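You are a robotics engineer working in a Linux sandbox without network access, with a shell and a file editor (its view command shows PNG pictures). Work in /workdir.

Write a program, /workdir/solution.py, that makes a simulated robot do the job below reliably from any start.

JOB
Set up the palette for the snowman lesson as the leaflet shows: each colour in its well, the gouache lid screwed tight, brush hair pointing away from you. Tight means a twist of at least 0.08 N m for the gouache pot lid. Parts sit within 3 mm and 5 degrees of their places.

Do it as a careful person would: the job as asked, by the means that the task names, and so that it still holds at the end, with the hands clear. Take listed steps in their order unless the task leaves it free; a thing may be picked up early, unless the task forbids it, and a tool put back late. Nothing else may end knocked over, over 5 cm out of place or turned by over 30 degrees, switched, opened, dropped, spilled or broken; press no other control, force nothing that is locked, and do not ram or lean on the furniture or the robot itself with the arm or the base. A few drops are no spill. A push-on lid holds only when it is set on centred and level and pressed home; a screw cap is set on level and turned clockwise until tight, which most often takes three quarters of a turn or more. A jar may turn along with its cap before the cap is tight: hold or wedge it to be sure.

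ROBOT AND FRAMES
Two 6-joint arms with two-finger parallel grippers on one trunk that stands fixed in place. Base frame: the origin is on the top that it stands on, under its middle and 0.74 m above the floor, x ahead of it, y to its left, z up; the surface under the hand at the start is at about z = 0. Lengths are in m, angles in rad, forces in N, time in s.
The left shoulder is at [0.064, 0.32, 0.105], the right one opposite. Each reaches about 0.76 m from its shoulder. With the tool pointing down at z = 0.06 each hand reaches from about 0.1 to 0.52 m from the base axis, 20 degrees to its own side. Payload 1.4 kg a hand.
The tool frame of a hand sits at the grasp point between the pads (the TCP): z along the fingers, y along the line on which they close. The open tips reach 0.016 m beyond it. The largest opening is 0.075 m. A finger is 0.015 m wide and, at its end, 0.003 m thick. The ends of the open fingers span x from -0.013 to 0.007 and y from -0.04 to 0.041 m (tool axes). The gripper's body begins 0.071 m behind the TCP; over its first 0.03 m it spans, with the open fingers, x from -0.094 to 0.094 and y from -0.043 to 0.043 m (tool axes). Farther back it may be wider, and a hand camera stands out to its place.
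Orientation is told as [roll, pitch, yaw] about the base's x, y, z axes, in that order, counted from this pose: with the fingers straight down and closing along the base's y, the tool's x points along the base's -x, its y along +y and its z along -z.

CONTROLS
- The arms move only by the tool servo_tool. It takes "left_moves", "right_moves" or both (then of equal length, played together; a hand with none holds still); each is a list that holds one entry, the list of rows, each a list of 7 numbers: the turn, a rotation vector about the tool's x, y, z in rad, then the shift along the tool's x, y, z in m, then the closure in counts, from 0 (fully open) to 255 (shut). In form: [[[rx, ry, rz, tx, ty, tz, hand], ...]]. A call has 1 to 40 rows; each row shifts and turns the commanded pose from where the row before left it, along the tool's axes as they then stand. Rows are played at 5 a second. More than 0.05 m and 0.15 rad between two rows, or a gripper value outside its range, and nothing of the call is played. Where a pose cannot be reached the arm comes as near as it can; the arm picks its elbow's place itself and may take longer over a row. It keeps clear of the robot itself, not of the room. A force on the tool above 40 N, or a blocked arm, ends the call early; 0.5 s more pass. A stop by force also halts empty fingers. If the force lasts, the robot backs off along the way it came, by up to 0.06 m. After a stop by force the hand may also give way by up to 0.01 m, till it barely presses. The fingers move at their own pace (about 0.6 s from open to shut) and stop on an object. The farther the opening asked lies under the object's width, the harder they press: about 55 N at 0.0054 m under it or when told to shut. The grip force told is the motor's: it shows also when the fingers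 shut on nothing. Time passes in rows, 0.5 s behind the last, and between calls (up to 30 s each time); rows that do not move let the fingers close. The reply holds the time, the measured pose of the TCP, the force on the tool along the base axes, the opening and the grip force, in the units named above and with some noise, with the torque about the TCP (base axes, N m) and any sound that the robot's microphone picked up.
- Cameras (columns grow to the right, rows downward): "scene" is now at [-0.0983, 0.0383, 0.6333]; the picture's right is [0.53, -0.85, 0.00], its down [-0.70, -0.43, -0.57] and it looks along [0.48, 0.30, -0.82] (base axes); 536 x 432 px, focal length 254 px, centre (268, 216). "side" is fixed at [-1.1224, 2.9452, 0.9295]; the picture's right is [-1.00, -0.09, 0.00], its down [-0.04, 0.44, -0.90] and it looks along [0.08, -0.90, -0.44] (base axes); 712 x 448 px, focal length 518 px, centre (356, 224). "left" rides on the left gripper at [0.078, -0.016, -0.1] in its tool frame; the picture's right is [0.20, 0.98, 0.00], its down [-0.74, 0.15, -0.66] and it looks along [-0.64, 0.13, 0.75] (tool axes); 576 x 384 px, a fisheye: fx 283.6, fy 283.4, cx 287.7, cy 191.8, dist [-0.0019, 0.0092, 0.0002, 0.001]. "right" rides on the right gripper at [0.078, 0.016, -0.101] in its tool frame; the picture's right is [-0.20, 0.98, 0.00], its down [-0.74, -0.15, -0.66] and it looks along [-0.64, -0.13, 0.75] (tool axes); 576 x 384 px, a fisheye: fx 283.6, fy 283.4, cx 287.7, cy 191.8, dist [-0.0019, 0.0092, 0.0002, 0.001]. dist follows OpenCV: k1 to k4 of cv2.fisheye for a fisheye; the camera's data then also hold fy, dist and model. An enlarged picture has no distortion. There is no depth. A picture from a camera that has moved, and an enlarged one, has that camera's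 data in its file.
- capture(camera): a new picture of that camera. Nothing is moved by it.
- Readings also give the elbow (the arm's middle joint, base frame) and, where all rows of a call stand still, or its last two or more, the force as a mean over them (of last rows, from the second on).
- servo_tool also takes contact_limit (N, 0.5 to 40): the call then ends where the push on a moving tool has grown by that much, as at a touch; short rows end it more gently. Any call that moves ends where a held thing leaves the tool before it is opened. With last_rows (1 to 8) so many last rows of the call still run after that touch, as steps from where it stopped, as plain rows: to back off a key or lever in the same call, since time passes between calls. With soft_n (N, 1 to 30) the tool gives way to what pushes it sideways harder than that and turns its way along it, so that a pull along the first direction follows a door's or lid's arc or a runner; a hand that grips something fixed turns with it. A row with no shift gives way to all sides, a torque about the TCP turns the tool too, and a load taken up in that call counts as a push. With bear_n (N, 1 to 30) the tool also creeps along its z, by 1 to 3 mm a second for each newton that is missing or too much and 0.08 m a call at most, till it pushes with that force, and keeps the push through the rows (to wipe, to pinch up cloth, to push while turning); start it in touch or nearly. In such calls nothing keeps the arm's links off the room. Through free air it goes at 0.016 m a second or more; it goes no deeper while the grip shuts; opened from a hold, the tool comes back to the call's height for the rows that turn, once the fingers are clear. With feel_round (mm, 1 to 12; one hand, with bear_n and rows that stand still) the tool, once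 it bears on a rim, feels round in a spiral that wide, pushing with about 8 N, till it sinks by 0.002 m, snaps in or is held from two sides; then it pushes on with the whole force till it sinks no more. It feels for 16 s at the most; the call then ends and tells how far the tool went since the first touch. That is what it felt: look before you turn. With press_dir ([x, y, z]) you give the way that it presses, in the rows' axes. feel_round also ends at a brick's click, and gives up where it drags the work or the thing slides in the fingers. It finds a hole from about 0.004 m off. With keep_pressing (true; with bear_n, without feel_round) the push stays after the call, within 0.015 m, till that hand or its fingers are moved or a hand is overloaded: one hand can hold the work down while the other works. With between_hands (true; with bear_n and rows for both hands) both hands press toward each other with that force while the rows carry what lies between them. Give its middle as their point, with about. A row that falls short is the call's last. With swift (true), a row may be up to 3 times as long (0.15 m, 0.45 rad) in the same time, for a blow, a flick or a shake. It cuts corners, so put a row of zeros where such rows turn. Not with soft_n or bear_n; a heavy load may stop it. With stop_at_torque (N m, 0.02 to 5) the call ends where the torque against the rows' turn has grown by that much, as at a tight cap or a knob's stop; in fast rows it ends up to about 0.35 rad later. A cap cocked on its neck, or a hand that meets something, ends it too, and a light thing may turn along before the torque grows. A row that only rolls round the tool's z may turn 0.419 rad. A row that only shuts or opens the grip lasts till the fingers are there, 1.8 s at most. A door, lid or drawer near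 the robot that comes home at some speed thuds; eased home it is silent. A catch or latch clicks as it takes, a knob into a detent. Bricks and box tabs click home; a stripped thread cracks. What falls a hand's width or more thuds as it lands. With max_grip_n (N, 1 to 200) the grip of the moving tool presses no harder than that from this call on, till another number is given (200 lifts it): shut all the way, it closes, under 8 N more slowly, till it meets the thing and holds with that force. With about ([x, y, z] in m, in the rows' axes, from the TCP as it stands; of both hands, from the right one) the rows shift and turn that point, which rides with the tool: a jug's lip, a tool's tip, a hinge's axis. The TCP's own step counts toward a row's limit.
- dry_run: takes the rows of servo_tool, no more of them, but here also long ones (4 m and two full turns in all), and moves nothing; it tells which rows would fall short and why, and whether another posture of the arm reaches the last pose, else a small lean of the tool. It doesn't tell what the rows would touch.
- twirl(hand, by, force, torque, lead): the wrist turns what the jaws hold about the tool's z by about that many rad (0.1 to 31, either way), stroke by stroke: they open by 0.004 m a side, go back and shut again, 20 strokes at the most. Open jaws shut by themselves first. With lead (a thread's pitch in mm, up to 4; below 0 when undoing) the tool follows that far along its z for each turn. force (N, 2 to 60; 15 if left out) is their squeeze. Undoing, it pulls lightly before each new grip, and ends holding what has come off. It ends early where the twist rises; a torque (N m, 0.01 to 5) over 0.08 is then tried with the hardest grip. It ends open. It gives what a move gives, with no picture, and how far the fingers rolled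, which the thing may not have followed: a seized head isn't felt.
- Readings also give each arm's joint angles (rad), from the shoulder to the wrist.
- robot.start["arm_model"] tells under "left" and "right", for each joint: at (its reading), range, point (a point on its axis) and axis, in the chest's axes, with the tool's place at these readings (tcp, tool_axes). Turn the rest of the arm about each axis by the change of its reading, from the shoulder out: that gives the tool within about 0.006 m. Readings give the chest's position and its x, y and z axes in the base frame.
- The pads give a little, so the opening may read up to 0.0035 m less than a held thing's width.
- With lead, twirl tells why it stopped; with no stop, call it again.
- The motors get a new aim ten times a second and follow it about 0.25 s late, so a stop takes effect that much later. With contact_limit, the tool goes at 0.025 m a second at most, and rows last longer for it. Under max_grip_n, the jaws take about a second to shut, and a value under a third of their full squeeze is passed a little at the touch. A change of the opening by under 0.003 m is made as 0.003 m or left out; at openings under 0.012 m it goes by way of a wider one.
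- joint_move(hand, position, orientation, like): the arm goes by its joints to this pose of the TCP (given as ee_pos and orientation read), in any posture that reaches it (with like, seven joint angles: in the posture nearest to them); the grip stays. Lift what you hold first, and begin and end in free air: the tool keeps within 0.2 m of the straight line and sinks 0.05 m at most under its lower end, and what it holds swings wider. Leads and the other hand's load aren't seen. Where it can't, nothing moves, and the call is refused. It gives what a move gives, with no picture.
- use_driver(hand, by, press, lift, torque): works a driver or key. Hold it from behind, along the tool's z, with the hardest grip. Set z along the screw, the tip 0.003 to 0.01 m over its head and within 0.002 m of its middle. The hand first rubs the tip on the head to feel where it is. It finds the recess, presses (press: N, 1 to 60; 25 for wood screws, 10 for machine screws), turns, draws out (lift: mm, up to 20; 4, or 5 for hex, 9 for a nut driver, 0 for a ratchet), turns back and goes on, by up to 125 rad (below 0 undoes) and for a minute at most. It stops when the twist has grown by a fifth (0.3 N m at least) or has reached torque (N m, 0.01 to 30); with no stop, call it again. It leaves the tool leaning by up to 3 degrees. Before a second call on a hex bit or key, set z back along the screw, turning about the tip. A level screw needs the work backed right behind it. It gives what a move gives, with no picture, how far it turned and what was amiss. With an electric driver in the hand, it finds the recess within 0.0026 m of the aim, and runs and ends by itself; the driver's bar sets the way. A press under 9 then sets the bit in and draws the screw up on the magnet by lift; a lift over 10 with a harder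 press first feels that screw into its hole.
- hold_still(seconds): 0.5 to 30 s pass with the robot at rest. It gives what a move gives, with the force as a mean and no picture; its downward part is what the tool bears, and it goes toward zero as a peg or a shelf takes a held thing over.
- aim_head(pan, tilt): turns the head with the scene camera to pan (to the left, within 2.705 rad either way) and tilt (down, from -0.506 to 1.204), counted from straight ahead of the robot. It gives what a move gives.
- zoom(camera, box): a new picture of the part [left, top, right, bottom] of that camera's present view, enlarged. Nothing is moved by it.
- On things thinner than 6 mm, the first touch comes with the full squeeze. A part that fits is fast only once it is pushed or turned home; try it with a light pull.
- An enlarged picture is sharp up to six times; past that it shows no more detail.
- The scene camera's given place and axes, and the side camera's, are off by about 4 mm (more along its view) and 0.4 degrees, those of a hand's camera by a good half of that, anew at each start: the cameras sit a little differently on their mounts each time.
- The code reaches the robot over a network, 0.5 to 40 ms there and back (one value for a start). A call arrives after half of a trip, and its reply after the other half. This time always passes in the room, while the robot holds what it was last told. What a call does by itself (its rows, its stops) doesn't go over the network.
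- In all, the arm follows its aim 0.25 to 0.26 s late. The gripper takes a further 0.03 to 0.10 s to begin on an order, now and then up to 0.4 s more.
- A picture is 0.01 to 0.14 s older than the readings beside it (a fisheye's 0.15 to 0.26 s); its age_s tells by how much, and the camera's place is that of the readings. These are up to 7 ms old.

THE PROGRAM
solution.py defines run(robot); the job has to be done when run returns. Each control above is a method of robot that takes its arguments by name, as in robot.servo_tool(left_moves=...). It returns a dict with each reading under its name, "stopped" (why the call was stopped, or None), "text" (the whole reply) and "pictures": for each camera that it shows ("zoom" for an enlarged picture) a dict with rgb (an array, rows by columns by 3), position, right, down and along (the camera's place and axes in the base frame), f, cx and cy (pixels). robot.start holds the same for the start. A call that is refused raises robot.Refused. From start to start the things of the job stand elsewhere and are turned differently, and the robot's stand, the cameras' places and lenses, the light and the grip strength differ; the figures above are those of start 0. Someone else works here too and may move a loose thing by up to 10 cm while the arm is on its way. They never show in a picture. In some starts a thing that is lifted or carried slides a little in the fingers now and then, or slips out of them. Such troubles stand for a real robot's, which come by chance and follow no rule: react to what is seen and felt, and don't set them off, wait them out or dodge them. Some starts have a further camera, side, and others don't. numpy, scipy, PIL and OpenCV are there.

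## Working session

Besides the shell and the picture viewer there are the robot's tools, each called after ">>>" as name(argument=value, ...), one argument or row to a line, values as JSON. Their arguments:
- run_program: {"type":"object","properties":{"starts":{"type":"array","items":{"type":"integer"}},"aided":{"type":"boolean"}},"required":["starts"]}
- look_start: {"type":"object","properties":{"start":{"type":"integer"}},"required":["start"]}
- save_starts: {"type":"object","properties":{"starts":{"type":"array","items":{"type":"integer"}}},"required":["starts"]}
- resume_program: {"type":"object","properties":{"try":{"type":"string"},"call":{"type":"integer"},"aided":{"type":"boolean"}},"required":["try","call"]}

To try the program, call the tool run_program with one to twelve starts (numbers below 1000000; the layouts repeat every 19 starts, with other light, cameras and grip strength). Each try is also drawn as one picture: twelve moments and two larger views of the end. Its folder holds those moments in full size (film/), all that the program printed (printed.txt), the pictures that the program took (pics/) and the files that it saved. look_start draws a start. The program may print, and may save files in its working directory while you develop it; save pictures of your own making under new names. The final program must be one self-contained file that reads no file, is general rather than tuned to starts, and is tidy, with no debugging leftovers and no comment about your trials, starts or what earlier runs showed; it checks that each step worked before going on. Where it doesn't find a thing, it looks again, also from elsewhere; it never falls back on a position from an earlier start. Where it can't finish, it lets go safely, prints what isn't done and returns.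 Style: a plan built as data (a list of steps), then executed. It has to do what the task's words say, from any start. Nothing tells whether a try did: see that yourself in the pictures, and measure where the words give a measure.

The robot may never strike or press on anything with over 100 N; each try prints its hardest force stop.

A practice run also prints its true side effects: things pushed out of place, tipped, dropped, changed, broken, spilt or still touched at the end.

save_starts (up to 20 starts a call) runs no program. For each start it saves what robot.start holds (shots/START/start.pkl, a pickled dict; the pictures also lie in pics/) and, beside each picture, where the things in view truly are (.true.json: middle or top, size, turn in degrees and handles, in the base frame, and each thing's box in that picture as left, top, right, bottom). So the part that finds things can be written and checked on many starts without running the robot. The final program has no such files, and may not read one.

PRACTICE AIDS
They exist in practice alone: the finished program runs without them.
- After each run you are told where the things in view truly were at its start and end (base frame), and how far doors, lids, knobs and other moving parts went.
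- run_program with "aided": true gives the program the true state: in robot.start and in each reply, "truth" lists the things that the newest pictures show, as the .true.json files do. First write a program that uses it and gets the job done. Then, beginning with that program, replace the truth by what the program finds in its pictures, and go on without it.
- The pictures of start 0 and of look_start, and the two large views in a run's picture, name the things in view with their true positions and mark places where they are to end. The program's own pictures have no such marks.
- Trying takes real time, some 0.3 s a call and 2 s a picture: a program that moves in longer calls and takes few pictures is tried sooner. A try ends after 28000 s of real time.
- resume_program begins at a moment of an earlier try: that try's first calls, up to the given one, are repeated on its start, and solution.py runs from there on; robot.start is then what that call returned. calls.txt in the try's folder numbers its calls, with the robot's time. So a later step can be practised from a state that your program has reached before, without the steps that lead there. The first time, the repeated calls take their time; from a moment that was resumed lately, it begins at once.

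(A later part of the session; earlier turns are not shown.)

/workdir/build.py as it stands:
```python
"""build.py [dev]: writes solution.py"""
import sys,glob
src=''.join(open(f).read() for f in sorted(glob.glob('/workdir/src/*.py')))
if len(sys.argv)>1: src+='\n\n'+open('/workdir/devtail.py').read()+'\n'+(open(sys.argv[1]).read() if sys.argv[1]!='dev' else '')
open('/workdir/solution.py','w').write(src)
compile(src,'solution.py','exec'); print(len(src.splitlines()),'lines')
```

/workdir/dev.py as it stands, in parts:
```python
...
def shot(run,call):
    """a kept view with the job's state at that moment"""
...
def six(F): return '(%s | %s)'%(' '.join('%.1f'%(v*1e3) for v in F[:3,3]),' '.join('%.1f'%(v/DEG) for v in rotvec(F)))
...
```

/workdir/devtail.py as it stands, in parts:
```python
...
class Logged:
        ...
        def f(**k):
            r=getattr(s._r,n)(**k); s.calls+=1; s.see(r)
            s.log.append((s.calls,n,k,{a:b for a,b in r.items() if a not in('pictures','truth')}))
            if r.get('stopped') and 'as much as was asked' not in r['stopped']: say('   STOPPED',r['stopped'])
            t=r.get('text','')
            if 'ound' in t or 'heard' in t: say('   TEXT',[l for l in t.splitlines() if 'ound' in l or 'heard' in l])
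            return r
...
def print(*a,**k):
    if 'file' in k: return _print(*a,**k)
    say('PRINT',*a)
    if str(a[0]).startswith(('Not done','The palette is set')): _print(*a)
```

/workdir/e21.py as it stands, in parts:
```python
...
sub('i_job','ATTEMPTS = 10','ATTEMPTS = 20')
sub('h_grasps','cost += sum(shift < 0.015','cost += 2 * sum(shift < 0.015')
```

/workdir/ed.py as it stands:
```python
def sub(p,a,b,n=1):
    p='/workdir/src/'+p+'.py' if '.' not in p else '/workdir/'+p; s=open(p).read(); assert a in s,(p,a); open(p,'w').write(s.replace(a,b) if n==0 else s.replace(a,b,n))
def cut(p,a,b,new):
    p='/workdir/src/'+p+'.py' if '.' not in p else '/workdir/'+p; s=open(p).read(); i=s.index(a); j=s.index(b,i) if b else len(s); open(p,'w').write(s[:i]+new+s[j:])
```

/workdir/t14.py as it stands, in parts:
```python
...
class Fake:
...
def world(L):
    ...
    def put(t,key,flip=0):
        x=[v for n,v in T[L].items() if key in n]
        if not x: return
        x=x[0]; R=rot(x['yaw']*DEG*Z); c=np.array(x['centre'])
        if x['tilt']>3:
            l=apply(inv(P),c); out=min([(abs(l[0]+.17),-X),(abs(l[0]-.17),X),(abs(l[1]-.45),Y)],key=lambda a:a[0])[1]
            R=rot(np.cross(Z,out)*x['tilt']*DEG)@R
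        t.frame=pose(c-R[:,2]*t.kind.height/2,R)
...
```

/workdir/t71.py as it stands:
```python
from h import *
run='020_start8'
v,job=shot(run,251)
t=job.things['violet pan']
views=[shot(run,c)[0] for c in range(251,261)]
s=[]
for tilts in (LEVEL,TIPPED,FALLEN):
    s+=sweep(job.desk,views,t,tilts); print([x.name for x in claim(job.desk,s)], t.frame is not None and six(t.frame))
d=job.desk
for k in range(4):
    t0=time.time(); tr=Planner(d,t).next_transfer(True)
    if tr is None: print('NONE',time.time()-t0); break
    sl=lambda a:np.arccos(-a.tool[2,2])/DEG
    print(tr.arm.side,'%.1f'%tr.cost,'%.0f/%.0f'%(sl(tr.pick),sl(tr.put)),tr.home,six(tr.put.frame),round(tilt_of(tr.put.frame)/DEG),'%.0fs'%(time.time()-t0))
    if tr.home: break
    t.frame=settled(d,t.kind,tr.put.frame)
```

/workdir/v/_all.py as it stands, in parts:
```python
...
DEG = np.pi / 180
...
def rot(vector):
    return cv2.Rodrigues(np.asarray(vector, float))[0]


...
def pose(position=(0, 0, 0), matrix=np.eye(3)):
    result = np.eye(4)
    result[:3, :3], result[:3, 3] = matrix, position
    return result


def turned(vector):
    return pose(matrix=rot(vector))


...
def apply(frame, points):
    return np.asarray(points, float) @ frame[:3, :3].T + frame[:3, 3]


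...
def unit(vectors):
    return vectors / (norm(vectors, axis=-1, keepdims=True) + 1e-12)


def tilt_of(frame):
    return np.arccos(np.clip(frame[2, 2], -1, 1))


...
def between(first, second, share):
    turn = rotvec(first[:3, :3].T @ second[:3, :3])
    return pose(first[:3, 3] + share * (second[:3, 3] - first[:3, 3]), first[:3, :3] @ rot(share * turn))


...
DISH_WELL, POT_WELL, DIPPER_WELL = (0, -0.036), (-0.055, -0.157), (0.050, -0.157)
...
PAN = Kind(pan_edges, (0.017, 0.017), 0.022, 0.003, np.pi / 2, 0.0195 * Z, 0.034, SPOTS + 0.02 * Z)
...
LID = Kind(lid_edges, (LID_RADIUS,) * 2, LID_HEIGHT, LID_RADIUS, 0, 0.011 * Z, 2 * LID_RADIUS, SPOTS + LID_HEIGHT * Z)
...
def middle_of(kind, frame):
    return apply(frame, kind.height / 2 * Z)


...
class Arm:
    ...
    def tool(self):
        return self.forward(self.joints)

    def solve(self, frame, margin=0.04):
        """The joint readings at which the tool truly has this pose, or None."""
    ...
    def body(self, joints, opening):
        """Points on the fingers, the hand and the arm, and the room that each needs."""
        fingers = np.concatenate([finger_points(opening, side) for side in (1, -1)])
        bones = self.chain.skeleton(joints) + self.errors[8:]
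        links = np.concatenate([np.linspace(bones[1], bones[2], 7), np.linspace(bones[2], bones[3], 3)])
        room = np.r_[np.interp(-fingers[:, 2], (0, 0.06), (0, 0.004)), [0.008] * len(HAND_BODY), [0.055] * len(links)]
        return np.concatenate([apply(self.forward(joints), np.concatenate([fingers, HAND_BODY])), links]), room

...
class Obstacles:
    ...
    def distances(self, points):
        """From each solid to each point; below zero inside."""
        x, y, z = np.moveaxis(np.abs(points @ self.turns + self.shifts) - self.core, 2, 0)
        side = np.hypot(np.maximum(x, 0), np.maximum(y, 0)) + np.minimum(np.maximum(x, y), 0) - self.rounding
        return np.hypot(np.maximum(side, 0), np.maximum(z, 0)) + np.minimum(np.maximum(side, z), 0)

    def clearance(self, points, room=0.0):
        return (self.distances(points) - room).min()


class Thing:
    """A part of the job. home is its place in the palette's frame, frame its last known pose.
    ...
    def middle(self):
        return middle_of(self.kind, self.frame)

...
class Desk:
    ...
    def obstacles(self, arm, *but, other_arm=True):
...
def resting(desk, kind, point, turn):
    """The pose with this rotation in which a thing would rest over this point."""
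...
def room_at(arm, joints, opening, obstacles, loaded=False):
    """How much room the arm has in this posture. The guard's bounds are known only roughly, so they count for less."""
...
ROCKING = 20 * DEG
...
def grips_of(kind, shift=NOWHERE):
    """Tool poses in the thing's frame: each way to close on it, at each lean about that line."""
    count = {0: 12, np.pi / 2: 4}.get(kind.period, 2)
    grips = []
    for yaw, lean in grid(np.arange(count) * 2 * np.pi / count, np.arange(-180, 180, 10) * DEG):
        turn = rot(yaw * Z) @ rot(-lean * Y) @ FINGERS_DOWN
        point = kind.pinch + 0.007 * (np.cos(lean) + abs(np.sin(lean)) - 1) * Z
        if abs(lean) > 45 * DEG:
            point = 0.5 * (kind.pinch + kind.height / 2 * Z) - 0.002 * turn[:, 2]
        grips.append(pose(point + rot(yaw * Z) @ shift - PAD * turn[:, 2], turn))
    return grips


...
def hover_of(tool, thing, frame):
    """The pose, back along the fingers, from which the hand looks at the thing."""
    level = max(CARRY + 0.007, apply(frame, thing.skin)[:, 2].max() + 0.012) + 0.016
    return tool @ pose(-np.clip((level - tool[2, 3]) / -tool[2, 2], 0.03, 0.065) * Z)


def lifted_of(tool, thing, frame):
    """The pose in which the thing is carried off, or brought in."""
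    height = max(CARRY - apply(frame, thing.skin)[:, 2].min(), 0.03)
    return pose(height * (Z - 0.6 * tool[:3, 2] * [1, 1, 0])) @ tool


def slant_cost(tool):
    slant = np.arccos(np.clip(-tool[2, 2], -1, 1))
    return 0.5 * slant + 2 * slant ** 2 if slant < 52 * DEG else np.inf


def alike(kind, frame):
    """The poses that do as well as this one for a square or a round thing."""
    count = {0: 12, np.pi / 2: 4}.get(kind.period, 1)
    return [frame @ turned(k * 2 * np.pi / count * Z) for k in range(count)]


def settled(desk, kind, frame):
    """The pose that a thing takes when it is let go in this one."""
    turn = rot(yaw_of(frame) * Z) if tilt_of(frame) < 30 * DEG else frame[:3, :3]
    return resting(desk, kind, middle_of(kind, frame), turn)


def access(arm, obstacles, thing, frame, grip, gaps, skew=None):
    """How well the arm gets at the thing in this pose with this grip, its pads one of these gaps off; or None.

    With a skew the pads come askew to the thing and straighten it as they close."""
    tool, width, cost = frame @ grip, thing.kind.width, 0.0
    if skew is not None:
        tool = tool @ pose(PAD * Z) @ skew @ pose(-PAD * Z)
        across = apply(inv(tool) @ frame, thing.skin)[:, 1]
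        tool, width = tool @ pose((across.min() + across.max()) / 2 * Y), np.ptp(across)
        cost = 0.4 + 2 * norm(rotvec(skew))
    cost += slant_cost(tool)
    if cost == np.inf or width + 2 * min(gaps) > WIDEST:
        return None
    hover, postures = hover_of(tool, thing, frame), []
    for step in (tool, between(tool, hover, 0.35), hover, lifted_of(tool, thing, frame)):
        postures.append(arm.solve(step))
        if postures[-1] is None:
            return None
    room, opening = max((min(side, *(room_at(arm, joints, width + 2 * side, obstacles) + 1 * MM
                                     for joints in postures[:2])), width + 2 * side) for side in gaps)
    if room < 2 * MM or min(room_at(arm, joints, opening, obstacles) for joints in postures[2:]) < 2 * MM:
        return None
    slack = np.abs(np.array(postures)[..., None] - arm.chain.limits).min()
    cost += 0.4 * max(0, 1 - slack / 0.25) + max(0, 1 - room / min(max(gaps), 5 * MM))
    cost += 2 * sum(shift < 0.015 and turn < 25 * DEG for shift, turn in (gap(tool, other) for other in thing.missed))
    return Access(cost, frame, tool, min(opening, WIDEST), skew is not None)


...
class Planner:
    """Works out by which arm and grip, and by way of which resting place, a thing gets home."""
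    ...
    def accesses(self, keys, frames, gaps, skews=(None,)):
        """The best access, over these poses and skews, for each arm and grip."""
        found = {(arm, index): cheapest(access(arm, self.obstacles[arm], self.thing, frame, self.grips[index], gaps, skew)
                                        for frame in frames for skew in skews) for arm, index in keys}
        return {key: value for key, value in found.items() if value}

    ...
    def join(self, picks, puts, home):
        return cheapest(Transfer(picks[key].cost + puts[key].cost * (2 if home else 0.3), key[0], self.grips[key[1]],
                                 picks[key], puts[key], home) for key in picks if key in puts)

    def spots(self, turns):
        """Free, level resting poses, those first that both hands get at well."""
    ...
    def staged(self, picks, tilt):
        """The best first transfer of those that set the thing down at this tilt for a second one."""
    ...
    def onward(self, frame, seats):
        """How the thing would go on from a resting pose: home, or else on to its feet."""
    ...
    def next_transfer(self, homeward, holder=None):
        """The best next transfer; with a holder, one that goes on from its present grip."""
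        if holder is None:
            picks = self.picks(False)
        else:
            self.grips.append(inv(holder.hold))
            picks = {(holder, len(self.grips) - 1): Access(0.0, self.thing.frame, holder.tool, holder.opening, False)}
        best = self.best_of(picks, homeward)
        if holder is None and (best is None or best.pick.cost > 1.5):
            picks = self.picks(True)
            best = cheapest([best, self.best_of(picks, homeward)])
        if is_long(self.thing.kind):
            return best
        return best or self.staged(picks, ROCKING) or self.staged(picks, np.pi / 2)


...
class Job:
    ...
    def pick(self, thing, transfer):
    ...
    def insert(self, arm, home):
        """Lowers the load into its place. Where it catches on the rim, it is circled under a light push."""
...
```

```bash
cd /workdir && export OMP_NUM_THREADS=1 && cat > t72.py <<'EOF'
from h import *
run='020_start8'
v,job=shot(run,251)
t=job.things['violet pan']; d=job.desk
t.frame=pose((.1468,-.0944,.0225),rot(np.array([139.6,104,-3.4])*DEG))
sl=lambda a:np.arccos(-a.tool[2,2])/DEG
p=Planner(d,t); picks=p.picks(False)
print([(k[0].side,k[1],round(sl(x)),round(x.cost,1)) for k,x in picks.items()])
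kind=t.kind; tilt=np.pi/2
costs = {key: pick.cost + 0.3 * min(slant_cost(frame @ p.grips[key[1]]) for frame in alike(kind, turned(tilt * X))) for key, pick in picks.items()}
print([(k[0].side,k[1],round(c,1)) for k,c in costs.items() if c<np.inf])
picks = {key: picks[key] for key in sorted(costs, key=costs.get)[:14] if costs[key] < np.inf}
turns=[rot(y*Z)@rot(tilt*X) for y in np.arange(0,360,30)*DEG]
for n,frames in enumerate(p.spots(turns)):
    out=[]
    for frame in frames:
        first = p.join(picks, p.accesses(picks, alike(kind, frame), p.PUT_GAPS), False)
        second = first and p.onward(settled(d, kind, frame), {})
        out.append((bool(first),bool(second)))
    print(frames[0][:3,3].round(2),len(frames),sum(a for a,b in out),sum(b for a,b in out))
    if n>8: break
EOF
python t72.py
```

```text
[]
[]
[ 0.19 -0.01  0.03] 2 0 0
[ 0.19 -0.04  0.03] 2 0 0
[ 0.14 -0.03  0.02] 12 0 0
[ 0.11 -0.03  0.02] 12 0 0
[ 0.19 -0.07  0.03] 2 0 0
[ 0.14 -0.06  0.02] 12 0 0
[0.14 0.07 0.02] 2 0 0
[ 0.11 -0.06  0.02] 12 0 0
[ 0.19 -0.1   0.03] 2 0 0
[ 0.14 -0.09  0.02] 12 0 0
```

```bash
cd /workdir && export OMP_NUM_THREADS=1 && cat > t73.py <<'EOF'
from h import *
run='020_start8'
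v,job=shot(run,251)
t=job.things['violet pan']; d=job.desk
t.frame=pose((.1468,-.0944,.0225),rot(np.array([139.6,104,-3.4])*DEG))
print(six(d.origin))
sl=lambda a:np.arccos(-a[2,2])/DEG
p=Planner(d,t)
for arm in d.arms:
  for i,g in enumerate(p.grips):
    tool=t.frame@g
    if sl(tool)<52:
        hover=hover_of(tool,t,t.frame)
        js=[arm.solve(s) for s in (tool,between(tool,hover,.35),hover,lifted_of(tool,t,t.frame))]
        if any(j is None for j in js): continue
        pts,room=arm.body(js[0],0.041); D=p.obstacles[arm].distances(pts)-room; a,b=np.unravel_index(D.argmin(),D.shape)
        print(arm.side,i,round(sl(tool)),tool[:3,3].round(3),[round(room_at(arm,j,0.041,p.obstacles[arm])*1e3,1) for j in js],a,b,pts[b].round(3))
EOF
python t73.py
```

```text
(353.0 -104.0 23.0 | 0.0 0.0 0.2)
left 0 6 [ 0.147 -0.095  0.017] [np.float64(0.4), np.float64(17.7), np.float64(22.7), np.float64(23.2)] 0 87 [ 0.127 -0.083  0.   ]
left 1 16 [ 0.147 -0.093  0.017] [np.float64(-0.7), np.float64(18.2), np.float64(35.7), np.float64(34.7)] 0 87 [ 0.127 -0.084 -0.001]
left 2 26 [ 0.148 -0.092  0.016] [np.float64(-1.6), np.float64(16.4), np.float64(38.5), np.float64(39.6)] 0 87 [ 0.127 -0.086 -0.002]
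left 3 35 [ 0.148 -0.09   0.015] [np.float64(-2.2), np.float64(13.9), np.float64(35.7), np.float64(38.8)] 0 87 [ 0.126 -0.087 -0.002]
left 4 45 [ 0.149 -0.089  0.014] [np.float64(-8.5), np.float64(-6.6), np.float64(17.5), np.float64(34.3)] 1 225 [0.193 0.058 0.009]
left 68 44 [ 0.141 -0.093  0.015] [np.float64(-71.3), np.float64(-75.8), np.float64(-52.6), np.float64(-71.1)] 13 234 [0.007 0.003 0.208]
left 69 34 [ 0.142 -0.094  0.016] [np.float64(-56.1), np.float64(-66.9), np.float64(-75.6), np.float64(-71.5)] 13 234 [0.024 0.002 0.229]
left 70 24 [ 0.144 -0.094  0.016] [np.float64(-36.0), np.float64(-43.7), np.float64(-56.7), np.float64(-47.2)] 13 234 [ 0.043 -0.001  0.248]
left 108 6 [ 0.147 -0.095  0.017] [np.float64(-0.2), np.float64(18.0), np.float64(14.9), np.float64(17.0)] 0 7 [ 0.147 -0.072 -0.   ]
left 109 14 [ 0.145 -0.094  0.017] [np.float64(-1.3), np.float64(-4.7), np.float64(-14.6), np.float64(-7.6)] 0 7 [ 0.148 -0.073 -0.001]
left 110 24 [ 0.144 -0.094  0.016] [np.float64(-10.6), np.float64(-16.4), np.float64(-20.5), np.float64(-18.1)] 13 228 [ 0.007 -0.012  0.088]
left 111 34 [ 0.142 -0.094  0.016] [np.float64(-12.5), np.float64(-14.7), np.float64(-23.5), np.float64(-16.1)] 13 228 [-0.005 -0.011  0.059]
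left 112 44 [ 0.141 -0.093  0.015] [np.float64(-19.7), np.float64(-31.8), np.float64(-53.0), np.float64(-37.3)] 13 234 [0.061 0.006 0.257]
left 143 8 [ 0.149 -0.095  0.017] [np.float64(-0.6), np.float64(20.7), np.float64(31.9), np.float64(31.2)] 0 1 [ 0.16  -0.076 -0.001]
right 36 6 [ 0.147 -0.095  0.017] [np.float64(-0.2), np.float64(17.0), np.float64(19.1), np.float64(19.9)] 0 81 [ 0.147 -0.073 -0.   ]
right 37 8 [ 0.149 -0.095  0.017] [np.float64(-0.5), np.float64(20.7), np.float64(28.3), np.float64(27.3)] 0 87 [ 0.16  -0.076 -0.001]
right 38 17 [ 0.15  -0.096  0.017] [np.float64(-1.6), np.float64(19.8), np.float64(38.6), np.float64(35.5)] 0 87 [ 0.159 -0.076 -0.002]
right 39 27 [ 0.152 -0.097  0.016] [np.float64(-2.4), np.float64(17.5), np.float64(40.7), np.float64(37.4)] 0 87 [ 0.158 -0.076 -0.002]
right 68 44 [ 0.141 -0.093  0.015] [np.float64(-62.7), np.float64(-59.4), np.float64(-35.4), np.float64(-53.4)] 13 235 [-0.001 -0.009  0.173]
right 69 34 [ 0.142 -0.094  0.016] [np.float64(-43.6), np.float64(-54.7), np.float64(-60.6), np.float64(-58.4)] 13 235 [ 0.023 -0.022  0.202]
right 70 24 [ 0.144 -0.094  0.016] [np.float64(-16.9), np.float64(-26.3), np.float64(-43.2), np.float64(-30.5)] 13 235 [ 0.049 -0.036  0.226]
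right 71 14 [ 0.145 -0.094  0.017] [np.float64(-1.2), np.float64(5.7), np.float64(-3.9), np.float64(2.8)] 0 81 [ 0.148 -0.073 -0.001]
right 72 6 [ 0.147 -0.095  0.017] [np.float64(0.4), np.float64(19.5), np.float64(24.2), np.float64(23.6)] 0 1 [ 0.127 -0.083  0.   ]
right 73 6 [ 0.146 -0.097  0.017] [np.float64(0.4), np.float64(16.5), np.float64(18.1), np.float64(18.4)] 0 7 [ 0.124 -0.096  0.   ]
right 74 15 [ 0.146 -0.098  0.017] [np.float64(-0.6), np.float64(7.3), np.float64(7.9), np.float64(10.7)] 0 7 [ 0.124 -0.095 -0.001]
right 75 25 [ 0.146 -0.1    0.016] [np.float64(-3.3), np.float64(-17.7), np.float64(-18.2), np.float64(-9.7)] 17 228 [ 0.067 -0.239  0.086]
right 76 35 [ 0.145 -0.101  0.016] [np.float64(-13.7), np.float64(-25.8), np.float64(-38.5), np.float64(-31.5)] 17 228 [ 0.065 -0.251  0.057]
right 77 45 [ 0.145 -0.103  0.014] [np.float64(-20.2), np.float64(-35.2), np.float64(-43.8), np.float64(-41.6)] 17 228 [ 0.065 -0.257  0.026]
right 107 16 [ 0.147 -0.093  0.017] [np.float64(-0.7), np.float64(18.3), np.float64(27.2), np.float64(26.0)] 0 1 [ 0.127 -0.084 -0.001]
right 108 6 [ 0.147 -0.095  0.017] [np.float64(-0.2), np.float64(15.0), np.float64(11.8), np.float64(14.0)] 0 7 [ 0.147 -0.073 -0.   ]
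right 109 14 [ 0.145 -0.094  0.017] [np.float64(-1.9), np.float64(-7.2), np.float64(-17.0), np.float64(-10.2)] 13 228 [ 0.024 -0.015  0.114]
right 110 24 [ 0.144 -0.094  0.016] [np.float64(-12.2), np.float64(-16.9), np.float64(-21.1), np.float64(-17.8)] 13 228 [ 0.007 -0.012  0.088]
right 111 34 [ 0.142 -0.094  0.016] [np.float64(-12.4), np.float64(-15.0), np.float64(-19.6), np.float64(-15.4)] 13 228 [-0.005 -0.011  0.059]
right 139 47 [ 0.154 -0.097  0.014] [np.float64(-25.6), np.float64(-13.3), np.float64(4.1), np.float64(16.5)] 1 166 [ 0.278 -0.091 -0.009]
right 140 37 [ 0.153 -0.097  0.015] [np.float64(-14.7), np.float64(-0.6), np.float64(33.1), np.float64(38.0)] 8 163 [ 0.266 -0.131  0.016]
right 141 27 [ 0.152 -0.097  0.016] [np.float64(-2.4), np.float64(15.2), np.float64(41.0), np.float64(37.6)] 0 1 [ 0.158 -0.076 -0.002]
right 142 17 [ 0.15  -0.096  0.017] [np.float64(-1.6), np.float64(19.3), np.float64(39.0), np.float64(36.4)] 0 1 [ 0.159 -0.076 -0.002]
right 143 8 [ 0.149 -0.095  0.017] [np.float64(-0.5), np.float64(20.7), np.float64(30.8), np.float64(29.7)] 0 1 [ 0.16  -0.076 -0.001]
```

```bash
cd /workdir && export OMP_NUM_THREADS=1 && cat > e24.py <<'EOF'
from ed import *
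sub('h_grasps','''            point = 0.5 * (kind.pinch + kind.height / 2 * Z) - 0.002 * turn[:, 2]
''','''            point = kind.pinch + (kind.height / 2 - kind.pinch[2]) * (1 - 0.6 * np.cos(lean)) * Z - 0.002 * turn[:, 2]
''')
EOF
python e24.py && python t71.py && cat > t74.py <<'EOF'
"""planner for fallen things at random places: t74 kindname n"""
from t14 import *
rng=np.random.default_rng(int(sys.argv[3]) if sys.argv[3:] else 0)
sl=lambda a:np.arccos(-a.tool[2,2])/DEG
for trial in range(int(sys.argv[2])):
    L=rng.integers(19); d=world(L); d.things=[t for t in d.things if t.frame is not None]
    lid=Thing('lid',LID,(0,0,0),(*POT_WELL,.031),entry=.006,sink=.0045); lid.frame=pose((0.2,0.6,0)); d.things.insert(-2,lid)
    if sys.argv[1]=='pan': i=rng.integers(12)
    else: i=[t.name for t in d.things].index(sys.argv[1])
    for t in d.things[:i]: t.frame=d.palette@t.home
    t=d.things[i]; src=t.middle if t is not lid else apply(d.origin,(-.1,-.25,0)); tilt=rng.choice([np.pi/2,np.pi]) if t.kind is PAN else np.pi if t.kind is LID else np.pi/2
    obs=d.obstacles(d.arms[0],t,other_arm=False)
    for _ in range(200):
        p=src+rng.uniform()*(apply(d.palette,t.home[:3,3])-src)+rng.normal(size=3)*.03
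        t.frame=resting(d,t.kind,p,rot(rng.uniform(0,7)*Z)@rot(tilt*X))
        if obs.clearance(t.hull)>-0.001: break
    o='L%d %s %s rel %s tilt %d: '%(L,t.name,t.middle.round(2),apply(inv(d.origin),t.middle).round(2),tilt/DEG); t0=time.time()
    for k in range(5):
        tr=Planner(d,t).next_transfer(True)
        if tr is None: o+='NONE picks %d'%len(Planner(d,t).picks(True)); break
        o+='%s%.0f/%.0f(%.1f)'%(tr.arm.side[0],sl(tr.pick),sl(tr.put),tr.pick.cost)
        if tr.home: break
        t.frame=settled(d,t.kind,tr.put.frame); o+=' >%.0f> '%(tilt_of(tr.put.frame)/DEG)
    print(o,'%.0fs'%(time.time()-t0),flush=True)
EOF
timeout 500 python t74.py pan 16
```

```text
['grey pan', 'sienna pan', 'red pan', 'rose pan', 'black pan'] False
['grey pan', 'sienna pan', 'red pan', 'rose pan', 'black pan'] False
['violet pan', 'grey pan', 'sienna pan', 'red pan', 'rose pan', 'black pan'] (146.8 -94.4 23.1 | 139.6 104.0 -3.4)
right 10.3 43/40 False (103.3 -50.5 17.0 | -23.5 87.8 23.5) 90 13s
left 3.1 30/40 False (142.8 -41.1 5.8 | 15.7 15.7 -89.0) 20 11s
right 0.0 0/0 True (425.3 -161.7 14.0 | 0.0 0.0 90.2) 0 0s
L16 grey [ 0.48 -0.04  0.02] rel [ 0.13  0.18 -0.  ] tilt 180: l41/50(3.5) >90> r40/50(3.0) >0> r0/0(0.2) 17s
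L5 leaf green [ 0.37 -0.1   0.03] rel [0.02 0.12 0.01] tilt 180: l39/50(2.9) >90> r40/50(3.0) >0> r0/0(0.3) 17s
L7 sienna [0.2  0.3  0.02] rel [-0.15  0.12 -0.  ] tilt 180: NONE picks 54 16s
L12 turquoise [ 0.46 -0.06  0.03] rel [0.11 0.16 0.  ] tilt 90: l50/40(2.9) >0> r0/0(0.0) 4s
L4 ochre [0.37 0.52 0.02] rel [ 0.02  0.24 -0.  ] tilt 180: l40/50(2.0) >90> r30/40(0.8) >20> l0/0(0.0) 18s
L11 leaf green [ 0.42 -0.04  0.04] rel [0.07 0.08 0.02] tilt 90: r47/40(4.0) >0> r10/10(0.1) 7s
L12 turquoise [ 0.48 -0.11  0.02] rel [ 0.13  0.1  -0.  ] tilt 180: l40/50(2.1) >90> l38/50(3.8) >0> r0/0(0.0) 16s
L2 black [0.33 0.3  0.03] rel [-0.02  0.42  0.  ] tilt 90: l22/50(1.8) >20> r10/10(0.3) 5s
L14 black [0.49 0.23 0.03] rel [0.14 0.34 0.  ] tilt 90: l38/50(3.5) >0> r10/10(0.3) 5s
L6 orange [0.26 0.35 0.04] rel [-0.09  0.06  0.02] tilt 90: l47/40(4.1) >0> l0/0(0.0) 6s
L15 red [0.33 0.1  0.04] rel [-0.02  0.16  0.02] tilt 90: r50/40(3.2) >0> r0/0(0.0) 7s
L9 black [0.45 0.46 0.02] rel [ 0.1   0.28 -0.  ] tilt 180: l41/50(3.0) >90> l30/40(1.1) >20> l0/0(0.0) 20s
L2 rose [ 0.2  -0.04  0.03] rel [-0.15  0.07  0.  ] tilt 90: l30/40(1.0) >20> r0/0(0.0) 10s
L18 cobalt [0.21 0.11 0.02] rel [-0.14  0.32 -0.  ] tilt 180: l40/50(2.3) >90> r30/40(0.9) >20> r0/0(0.0) 23s
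L17 black [ 0.32 -0.12  0.04] rel [-0.03 -0.01  0.02] tilt 90: r47/40(4.1) >0> r0/0(0.0) 8s
L1 lemon [0.39 0.57 0.02] rel [ 0.04  0.29 -0.  ] tilt 180: l40/50(2.1) >90> r30/40(0.8) >20> l0/0(0.0) 17s
```

```bash
cd /workdir && export OMP_NUM_THREADS=1 && cat > e25.py <<'EOF'
from ed import *
cut('h_grasps','def settled','def access','''def settled(desk, kind, frame):
    """The pose that a thing takes when it is let go in this one: on the face that is nearest to level."""
    up = max((sign * axis for axis in frame[:3, :3].T for sign in (1, -1)), key=lambda axis: axis[2])
    turn = rot(unit(np.cross(up, Z)) * np.arccos(min(up[2], 1))) @ frame[:3, :3]
    return resting(desk, kind, middle_of(kind, frame), turn)


''')
sub('h_grasps','self.staged(picks, np.pi / 2)','self.staged(picks, np.pi / 2 + ROCKING)')
EOF
python e25.py && python t71.py | tail -3; (timeout 500 python t74.py pan 8 > v/o1.txt &  sleep 2; for k in pot lid dipper; do timeout 200 python t74.py $k 4; done; wait; cat v/o1.txt)
```

```text
right 8.7 17/50 False (103.8 -50.1 23.5 | 62.7 108.6 76.0) 110 13s
left 3.1 30/40 False (142.8 -41.1 5.8 | 20.0 0.0 0.0) 20 9s
right 0.0 0/0 True (425.3 -161.7 14.0 | -0.0 -0.0 -179.8) 0 0s
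L16 pot [ 0.31 -0.08  0.04] rel [-0.04  0.14  0.02] tilt 90: r40/50(2.0) >0> r0/0(0.0) 6s
L12 pot [0.11 0.01 0.02] rel [-0.24  0.22 -0.01] tilt 90: r40/50(1.6) >0> r0/0(0.0) 7s
L1 pot [0.26 0.49 0.03] rel [-0.09  0.21  0.  ] tilt 90: l40/50(2.6) >0> l0/0(0.0) 7s
L16 pot [ 0.31 -0.36  0.04] rel [-0.04 -0.15  0.02] tilt 90: r40/50(2.0) >0> r0/0(0.0) 6s
L16 lid [ 0.28 -0.44  0.02] rel [-0.07 -0.22 -0.01] tilt 180: r30/40(1.4) >110> r20/50(0.4) >20> r0/0(0.0) 36s
L12 lid [ 0.31 -0.43  0.02] rel [-0.04 -0.21 -0.01] tilt 180: r20/50(0.9) >110> l47/40(3.9) >0> r0/0(0.0) 33s
L12 lid [ 0.28 -0.42  0.02] rel [-0.07 -0.21 -0.01] tilt 180: r20/50(2.6) >110> l45/40(3.3) >0> r0/0(0.0) 35s
L0 lid [0.27 0.05 0.02] rel [-0.08 -0.23 -0.01] tilt 180: r20/50(0.8) >110> l20/50(0.4) >20> l0/0(0.0) 45s
L16 dipper [ 0.5  -0.49  0.03] rel [ 0.15 -0.28  0.01] tilt 90: r36/50(1.4) >20> r0/0(0.0) 23s
L12 dipper [ 0.38 -0.49  0.03] rel [ 0.03 -0.28  0.01] tilt 90: r10/10(0.1) >110> r34/50(2.4) >0> r0/0(0.0) 59s
L1 dipper [0.45 0.12 0.05] rel [ 0.1  -0.17  0.02] tilt 90: r43/50(2.9) >0> l0/0(0.0) 23s
L16 dipper [ 0.45 -0.4   0.05] rel [ 0.1  -0.18  0.02] tilt 90: r27/50(2.5) >20> r0/0(0.0) 22s
L16 grey [ 0.48 -0.04  0.02] rel [ 0.13  0.18 -0.  ] tilt 180: r20/50(0.7) >110> l47/40(4.0) >0> r0/0(0.0) 13s
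L5 leaf green [ 0.37 -0.1   0.03] rel [0.02 0.12 0.01] tilt 180: r40/30(1.3) >110> l50/40(2.9) >0> r0/0(0.0) 18s
L7 sienna [0.2  0.3  0.02] rel [-0.15  0.12 -0.  ] tilt 180: l20/50(0.5) >110> r47/40(4.0) >0> l0/0(0.2) 18s
L12 turquoise [ 0.46 -0.06  0.03] rel [0.11 0.16 0.  ] tilt 90: l50/40(2.9) >0> r0/0(0.0) 4s
L4 ochre [0.37 0.52 0.02] rel [ 0.02  0.24 -0.  ] tilt 180: l20/50(0.6) >110> r30/40(0.8) >20> l0/0(0.0) 19s
L11 leaf green [ 0.42 -0.04  0.04] rel [0.07 0.08 0.02] tilt 90: r47/40(4.0) >0> r10/10(0.1) 7s
L12 turquoise [ 0.48 -0.11  0.02] rel [ 0.13  0.1  -0.  ] tilt 180: l40/30(1.3) >110> r50/40(2.9) >0> r0/0(0.0) 16s
L2 black [0.33 0.3  0.03] rel [-0.02  0.42  0.  ] tilt 90: l22/50(1.8) >20> r10/10(0.3) 5s
```

```bash
cd /workdir && cat > x8.py <<'EOF'
RESUME=('020_start8',419)
EOF
python build.py x8.py; grep -n "CHECKPOINT" runs/020_start8/trace.txt | head -12; head -3 runs/020_start8/calls.txt | cut -c1-200; ls runs | tail -5
```

```text
2262 lines
2:[2 3s 7] CHECKPOINT find the palette
8:[40 76s 347] CHECKPOINT look over the desk
30:[68 149s 426] CHECKPOINT put the leaf green pan in its place
59:[111 220s 513] CHECKPOINT put the lemon pan in its place
74:[130 246s 549] CHECKPOINT put the orange pan in its place
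89:[150 277s 594] CHECKPOINT put the ochre pan in its place
113:[186 341s 679] CHECKPOINT put the turquoise pan in its place
143:[237 457s 878] CHECKPOINT put the cobalt pan in its place
165:[419 1083s 1910] CHECKPOINT put the violet pan in its place
192:[471 1177s 2018] CHECKPOINT put the grey pan in its place
216:[515 1246s 2125] CHECKPOINT put the sienna pan in its place
231:[534 1278s 2165] CHECKPOINT put the red pan in its place
1 3.3 s aim_head
2 3.3 s capture
3 9.0 s servo_tool
020_start7
020_start8
021_start2
021_start5
021_start7
```

>>> resume_program(
  try="020_start8",
  call=419,
  aided=true,
)

```text
start 8: the program ran to its end; ended at 3151 s after 870 calls; force stops 0; side effects: none; picture: runs/022_start8/film.png
truly, at the start (base frame, m): ochre paint pan middle [0.405, 0.327, 0.02], turned 91.0 degrees; orange paint pan middle [0.216, -0.066, 0.02], turned -167.0 degrees; lemon paint pan middle [0.528, 0.289, 0.018], turned 66.0 degrees; leaf green paint pan middle [0.329, 0.213, 0.02], turned 116.0 degrees; turquoise paint pan middle [0.459, 0.341, 0.019], turned 37.0 degrees; cobalt paint pan middle [0.165, 0.284, 0.016], turned 22.0 degrees; violet paint pan middle [0.071, 0.147, 0.011], turned -92.0 degrees; grey paint pan middle [0.317, 0.347, 0.017], turned 166.0 degrees; sienna paint pan middle [0.386, 0.266, 0.02], turned 17.0 degrees; red paint pan middle [0.411, 0.115, 0.02], turned 176.0 degrees; rose paint pan middle [0.116, 0.013, 0.011], turned -62.0 degrees; black paint pan middle [0.456, 0.173, 0.02], turned 15.0 degrees; mixing dish middle [0.297, -0.366, 0.02], turned 174.0 degrees; steel dipper middle [0.513, -0.44, 0.032], turned -34.0 degrees; square gouache pot middle [0.23, 0.128, 0.032], turned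 77.0 degrees; teal wash brush middle [0.349, -0.475, 0.029], turned 0.0 degrees
truly, at the end (base frame, m): ochre paint pan middle [0.278, -0.03, 0.025], turned 89.0 degrees; orange paint pan middle [0.326, -0.03, 0.025], turned -90.0 degrees; lemon paint pan middle [0.374, -0.03, 0.025], turned 0.0 degrees; leaf green paint pan middle [0.421, -0.03, 0.025], turned 90.0 degrees; turquoise paint pan middle [0.422, -0.085, 0.025], turned -180.0 degrees; cobalt paint pan middle [0.423, -0.129, 0.025], turned 90.0 degrees; violet paint pan middle [0.422, -0.173, 0.025], turned 0.0 degrees; grey paint pan middle [0.422, -0.217, 0.025], turned 0.0 degrees; sienna paint pan middle [0.278, -0.084, 0.025], turned -180.0 degrees; red paint pan middle [0.279, -0.129, 0.025], turned 90.0 degrees; rose paint pan middle [0.278, -0.173, 0.025], turned -90.0 degrees; black paint pan middle [0.278, -0.217, 0.025], turned -89.0 degrees; mixing dish middle [0.35, -0.151, 0.025], turned -90.0 degrees; steel dipper middle [0.4, -0.271, 0.037], turned -7.0 degrees; square gouache pot middle [0.295, -0.272, 0.037], turned -180.0 degrees; teal wash brush middle [0.349, 0.056, 0.043], turned 0.0 degrees
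solution.py:2235: RuntimeWarning: invalid value encountered in arccos
  sl=lambda x:np.arccos(-x.tool[2,2])/DEG
The palette is set up.
```

```bash
cd /workdir && grep -v "miss\b" runs/022_start8/trace.txt | sed -n 1,75p | cut -c1-190; grep -E "TROUBLE|STOPPED|TEXT|UNLOAD|NOT CONF|surveyed|REVIEW|FAILED" runs/022_start8/trace.txt | cut -c1-200
```

```text
[422 1087s 1050] STEP find the palette done
[422 1087s 1050] CHECKPOINT find the palette
[425 1098s 1062] head palette 0.97 (353.0 -104.0 23.0 | 0.0 0.0 0.2)
[437 1135s 1144] head palette 0.97 (353.0 -104.0 23.0 | 0.0 0.0 0.2)
[450 1158s 1178] head palette 0.97 (353.0 -104.0 23.0 | 0.0 0.0 0.2)
[460 1158s 1237] surveyed; missing [] doubtful ['violet pan'] tilted [('violet pan', 174), ('grey pan', 20)]
[460 1158s 1237] STEP look over the desk done
[460 1158s 1237] CHECKPOINT look over the desk
[460 1158s 1237] STEP put the leaf green pan in its place done
[460 1158s 1237] STEP put the lemon pan in its place done
[460 1158s 1237] STEP put the orange pan in its place done
[460 1158s 1237] STEP put the ochre pan in its place done
[460 1158s 1237] STEP put the turquoise pan in its place done
[460 1158s 1237] STEP put the cobalt pan in its place done
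[460 1158s 1251] plan violet pan right cost 8.7 slant 18/50 open 50 home False skew 0 to (103.8 -50.1 23.5 | 62.7 108.6 76.0)
[463 1195s 1279] TROUBLE in examine : the violet pan is not where it was seen
[463 1195s 1279] PRINT put the violet pan in its place: the violet pan is not where it was seen
[467 1207s 1289] head palette 0.97 (353.0 -104.0 23.0 | 0.0 0.0 0.2)
[479 1223s 1315] head palette 0.97 (353.0 -104.0 23.0 | 0.0 0.0 0.2)
[492 1246s 1351] head palette 0.97 (353.0 -104.0 23.0 | 0.0 0.0 0.2)
[502 1246s 1410] surveyed; missing ['violet pan'] doubtful [] tilted [('grey pan', 20)]
[550 1502s 1833] TROUBLE in find : the violet pan is nowhere to be seen
[550 1502s 1833] PRINT put the violet pan in its place: the violet pan is nowhere to be seen
[553 1521s 1852] head palette 0.97 (353.0 -104.0 23.0 | 0.0 0.0 0.2)
[565 1537s 1876] head palette 0.97 (353.0 -104.0 23.0 | 0.0 0.0 0.2)
[578 1560s 1913] head palette 0.97 (353.0 -104.0 23.0 | 0.0 0.0 0.2)
[588 1560s 1942] surveyed; missing [] doubtful ['violet pan'] tilted [('violet pan', 174), ('grey pan', 20)]
[588 1560s 1955] plan violet pan right cost 8.7 slant 17/50 open 50 home False skew 0 to (103.8 -50.1 23.5 | 62.7 108.6 76.0)
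[591 1596s 1990] TROUBLE in examine : the violet pan is not where it was seen
[591 1596s 1990] PRINT put the violet pan in its place: the violet pan is not where it was seen
[595 1608s 2002] head palette 0.97 (353.0 -104.0 23.0 | 0.0 0.0 0.2)
[605 1608s 2047] surveyed; missing ['violet pan'] doubtful [] tilted [('grey pan', 20)]
[606 1608s 2073] head palette 0.97 (353.0 -104.0 23.0 | 0.0 0.0 0.2)
[607 1608s 2074] head palette 0.97 (353.0 -104.0 23.0 | 0.0 0.0 0.2)
[619 1655s 2101] head palette 0.97 (353.0 -104.0 23.0 | 0.0 0.0 0.2)
[632 1678s 2138] head palette 0.97 (353.0 -104.0 23.0 | 0.0 0.0 0.2)
[642 1678s 2197] surveyed; missing ['violet pan'] doubtful [] tilted [('grey pan', 20)]
[690 1931s 2618] TROUBLE in find : the violet pan is nowhere to be seen
[690 1931s 2618] PRINT put the violet pan in its place: the violet pan is nowhere to be seen
[690 1931s 2618] STEP put the violet pan in its place FAILED
[690 1931s 2618] CHECKPOINT put the violet pan in its place
[690 1931s 2624] plan grey pan right cost 4.3 slant 40/40 open 50 home False skew 0 to (109.5 -46.8 5.8 | 12.1 20.9 118.6)
[692 1949s 2641] TROUBLE in examine : the grey pan is not where it was seen
[692 1949s 2641] PRINT put the grey pan in its place: the grey pan is not where it was seen
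[696 1960s 2655] head palette 0.97 (353.0 -104.0 23.0 | 0.0 0.0 0.2)
[706 1960s 2663] surveyed; missing ['violet pan'] doubtful [] tilted [('grey pan', 20)]
[706 1960s 2665] plan grey pan left cost 1.2 slant 10/30 open 50 home False skew 0 to (142.8 -44.9 0.0 | 0.0 0.0 0.0)
[709 1973s 2682] examine grey pan moved [-7.6  0.5  0.5] 2.9 deg tilt 18.1 z 1.6 score 0.79 ERR [-5.   2.7 -4.9]
[714 1982s 2695] picked grey pan w 34.0 17.3
[716 1988s 2707] load 0.72/0.73 change (tool axes) [-0.6  0.1 -0.2] [-0.3  2.7 -2.6] y 0.4 w 33.8 TRUE rel home [-281.  184.   42.] yaw 3.0 tilt 1
[722 1998s 2722] plan grey pan right cost 0.0 slant nan/0 open 50 home True skew 0 to (425.4 -205.7 14.0 | 0.0 0.0 0.2)
[725 2010s 2737] examine grey pan moved [-4.7  7.9  3.4] 1.5 deg tilt 1.1 z 3.4 score 0.94 ERR [-2.   1.3  3.4]
[730 2019s 2747] picked grey pan w 33.6 16.0
[732 2022s 2752] load 0.88/0.72 change (tool axes) [-1.5 -0.9  3.3] [1.4 0.4 0.5] y -0.4 w 33.6 TRUE rel home [ 2.  2. 40.] yaw -1.0 tilt 1
[733 2022s 2754] palette 0.81 seen 0.43 (-0.5 -1.4 -1.5 | -0.6 -0.0 0.1)
[733 2022s 2754] learn right [ 0.1  0.7 -0.1 -0.7 -0.3 -0.1 -0.3 -0.7  2.5 10.3  0.8] res (-0.3 -0.9 -1.1 | -0.4 -0.0 0.1)
[736 2025s 2759] load 0.80/0.72 change (tool axes) [ 0.1 -0.6  0.2] [0.6 0.  0.3] y -0.9 w 33.6 TRUE rel home [-1.  0. 16.] yaw 0.0 tilt 1
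[742 2032s 2769] palette 0.72 seen 0.19 (0.2 -1.3 -1.0 | 0.0 0.1 -0.1)
[742 2032s 2769] CONFIRMED grey pan 0.82 (-0.5 -0.4 1.7 | 1.2 -0.4 0.5) TRUE rel home [0. 0. 0.] yaw 0.0 tilt 0
[742 2032s 2769] STEP put the grey pan in its place done
[742 2032s 2769] CHECKPOINT put the grey pan in its place
[742 2032s 2769] plan sienna pan left cost 0.4 slant 7/10 open 50 home True skew 0 to (280.9 -74.3 14.0 | 0.0 0.0 0.2)
[745 2041s 2779] examine sienna pan moved [-1.7  2.  -3.3] 4.1 deg tilt 1.1 z 8.8 score 0.95 ERR [-3.4  0.1 -0.2]
[750 2050s 2790] picked sienna pan w 33.6 16.6
[751 2051s 2792]    STOPPED stopped in row 4 (left hand): the held thing left the tool; the commanded pose is now the measured one
[751 2051s 2792] TROUBLE in travel : the left arm was stopped on its way: stopped in row 4 (left hand): the held thing left the tool; the commanded pose is now the measured one
[751 2051s 2792] PRINT put the sienna pan in its place: the left arm was stopped on its way: stopped in row 4 (left hand): the held thing left the tool; the commanded pose is now the measure
[756 2062s 2806] head palette 0.97 (353.0 -104.0 23.0 | 0.0 0.0 0.2)
[766 2062s 2813] surveyed; missing ['violet pan'] doubtful [] tilted []
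[766 2062s 2813] plan sienna pan left cost 0.4 slant 7/10 open 50 home True skew 0 to (280.9 -74.3 14.0 | 0.0 0.0 0.2)
[769 2074s 2843] examine sienna pan moved [-2.1  1.8 -3.1] 4.0 deg tilt 1.1 z 8.9 score 0.94 ERR [-3.6 -0.3 -0.1]
[774 2083s 2856] picked sienna pan w 33.4 17.0
[776 2090s 2867] load 0.86/0.75 change (tool axes) [-2.4  0.4  5.3] [ 0.  -3.5  0.1] y 0.4 w 33.4 TRUE rel home [ 1.  5. 36.] yaw -179.0 tilt 4
[777 2090s 2869] palette 0.80 seen 0.22 (-0.0 -1.1 1.0 | -0.0 0.3 -0.0)
[777 2090s 2869] learn left [ 0.   0.2  0.2  0.9  1.6  8.5  0.1 -0.6 -0.1 11.   0.2] res (-0.1 -0.7 0.7 | 0.0 0.2 -0.0)
[460 1158s 1237] surveyed; missing [] doubtful ['violet pan'] tilted [('violet pan', 174), ('grey pan', 20)]
[463 1195s 1279] TROUBLE in examine : the violet pan is not where it was seen
[502 1246s 1410] surveyed; missing ['violet pan'] doubtful [] tilted [('grey pan', 20)]
[550 1502s 1833] TROUBLE in find : the violet pan is nowhere to be seen
[588 1560s 1942] surveyed; missing [] doubtful ['violet pan'] tilted [('violet pan', 174), ('grey pan', 20)]
[591 1596s 1990] TROUBLE in examine : the violet pan is not where it was seen
[605 1608s 2047] surveyed; missing ['violet pan'] doubtful [] tilted [('grey pan', 20)]
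[642 1678s 2197] surveyed; missing ['violet pan'] doubtful [] tilted [('grey pan', 20)]
[690 1931s 2618] TROUBLE in find : the violet pan is nowhere to be seen
[690 1931s 2618] STEP put the violet pan in its place FAILED
[692 1949s 2641] TROUBLE in examine : the grey pan is not where it was seen
[706 1960s 2663] surveyed; missing ['violet pan'] doubtful [] tilted [('grey pan', 20)]
[751 2051s 2792]    STOPPED stopped in row 4 (left hand): the held thing left the tool; the commanded pose is now the measured one
[751 2051s 2792] TROUBLE in travel : the left arm was stopped on its way: stopped in row 4 (left hand): the held thing left the tool; the commanded pose is now the measured one
[766 2062s 2813] surveyed; missing ['violet pan'] doubtful [] tilted []
[887 2268s 3141]    STOPPED stopped in row 5 (right hand): the held thing left the tool; the commanded pose is now the measured one
[887 2268s 3141] TROUBLE in pick : the gouache pot has slipped out of the fingers
[903 2282s 3168] surveyed; missing ['violet pan'] doubtful [] tilted []
[993 2454s 3439]    STOPPED stopped in row 5 (right hand): the torque grew by the amount asked; the commanded pose is now the measured one
[994 2455s 3441]    STOPPED stopped in row 3 (right hand): the torque grew by the amount asked; the commanded pose is now the measured one
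[1077 2558s 3610] surveyed; missing [] doubtful ['violet pan'] tilted [('violet pan', 174)]
[1162 2874s 4044]    STOPPED stopped in row 19 (right hand): the held thing left the tool; the commanded pose is now the measured one
[1162 2874s 4044]    TEXT ['heard: thud']
[1162 2874s 4044] TROUBLE in travel : the right arm was stopped on its way: stopped in row 19 (right hand): the held thing left the tool; the commanded pose is now the measured one
[1201 2923s 4143] surveyed; missing [] doubtful ['violet pan'] tilted [('violet pan', 175)]
[1224 3015s 4262] TROUBLE in grasp : the fingers did not close on the violet pan
[1234 3039s 4298] TROUBLE in grasp : the fingers did not close on the violet pan
[1249 3053s 4327] surveyed; missing [] doubtful [] tilted [('violet pan', 91)]
```

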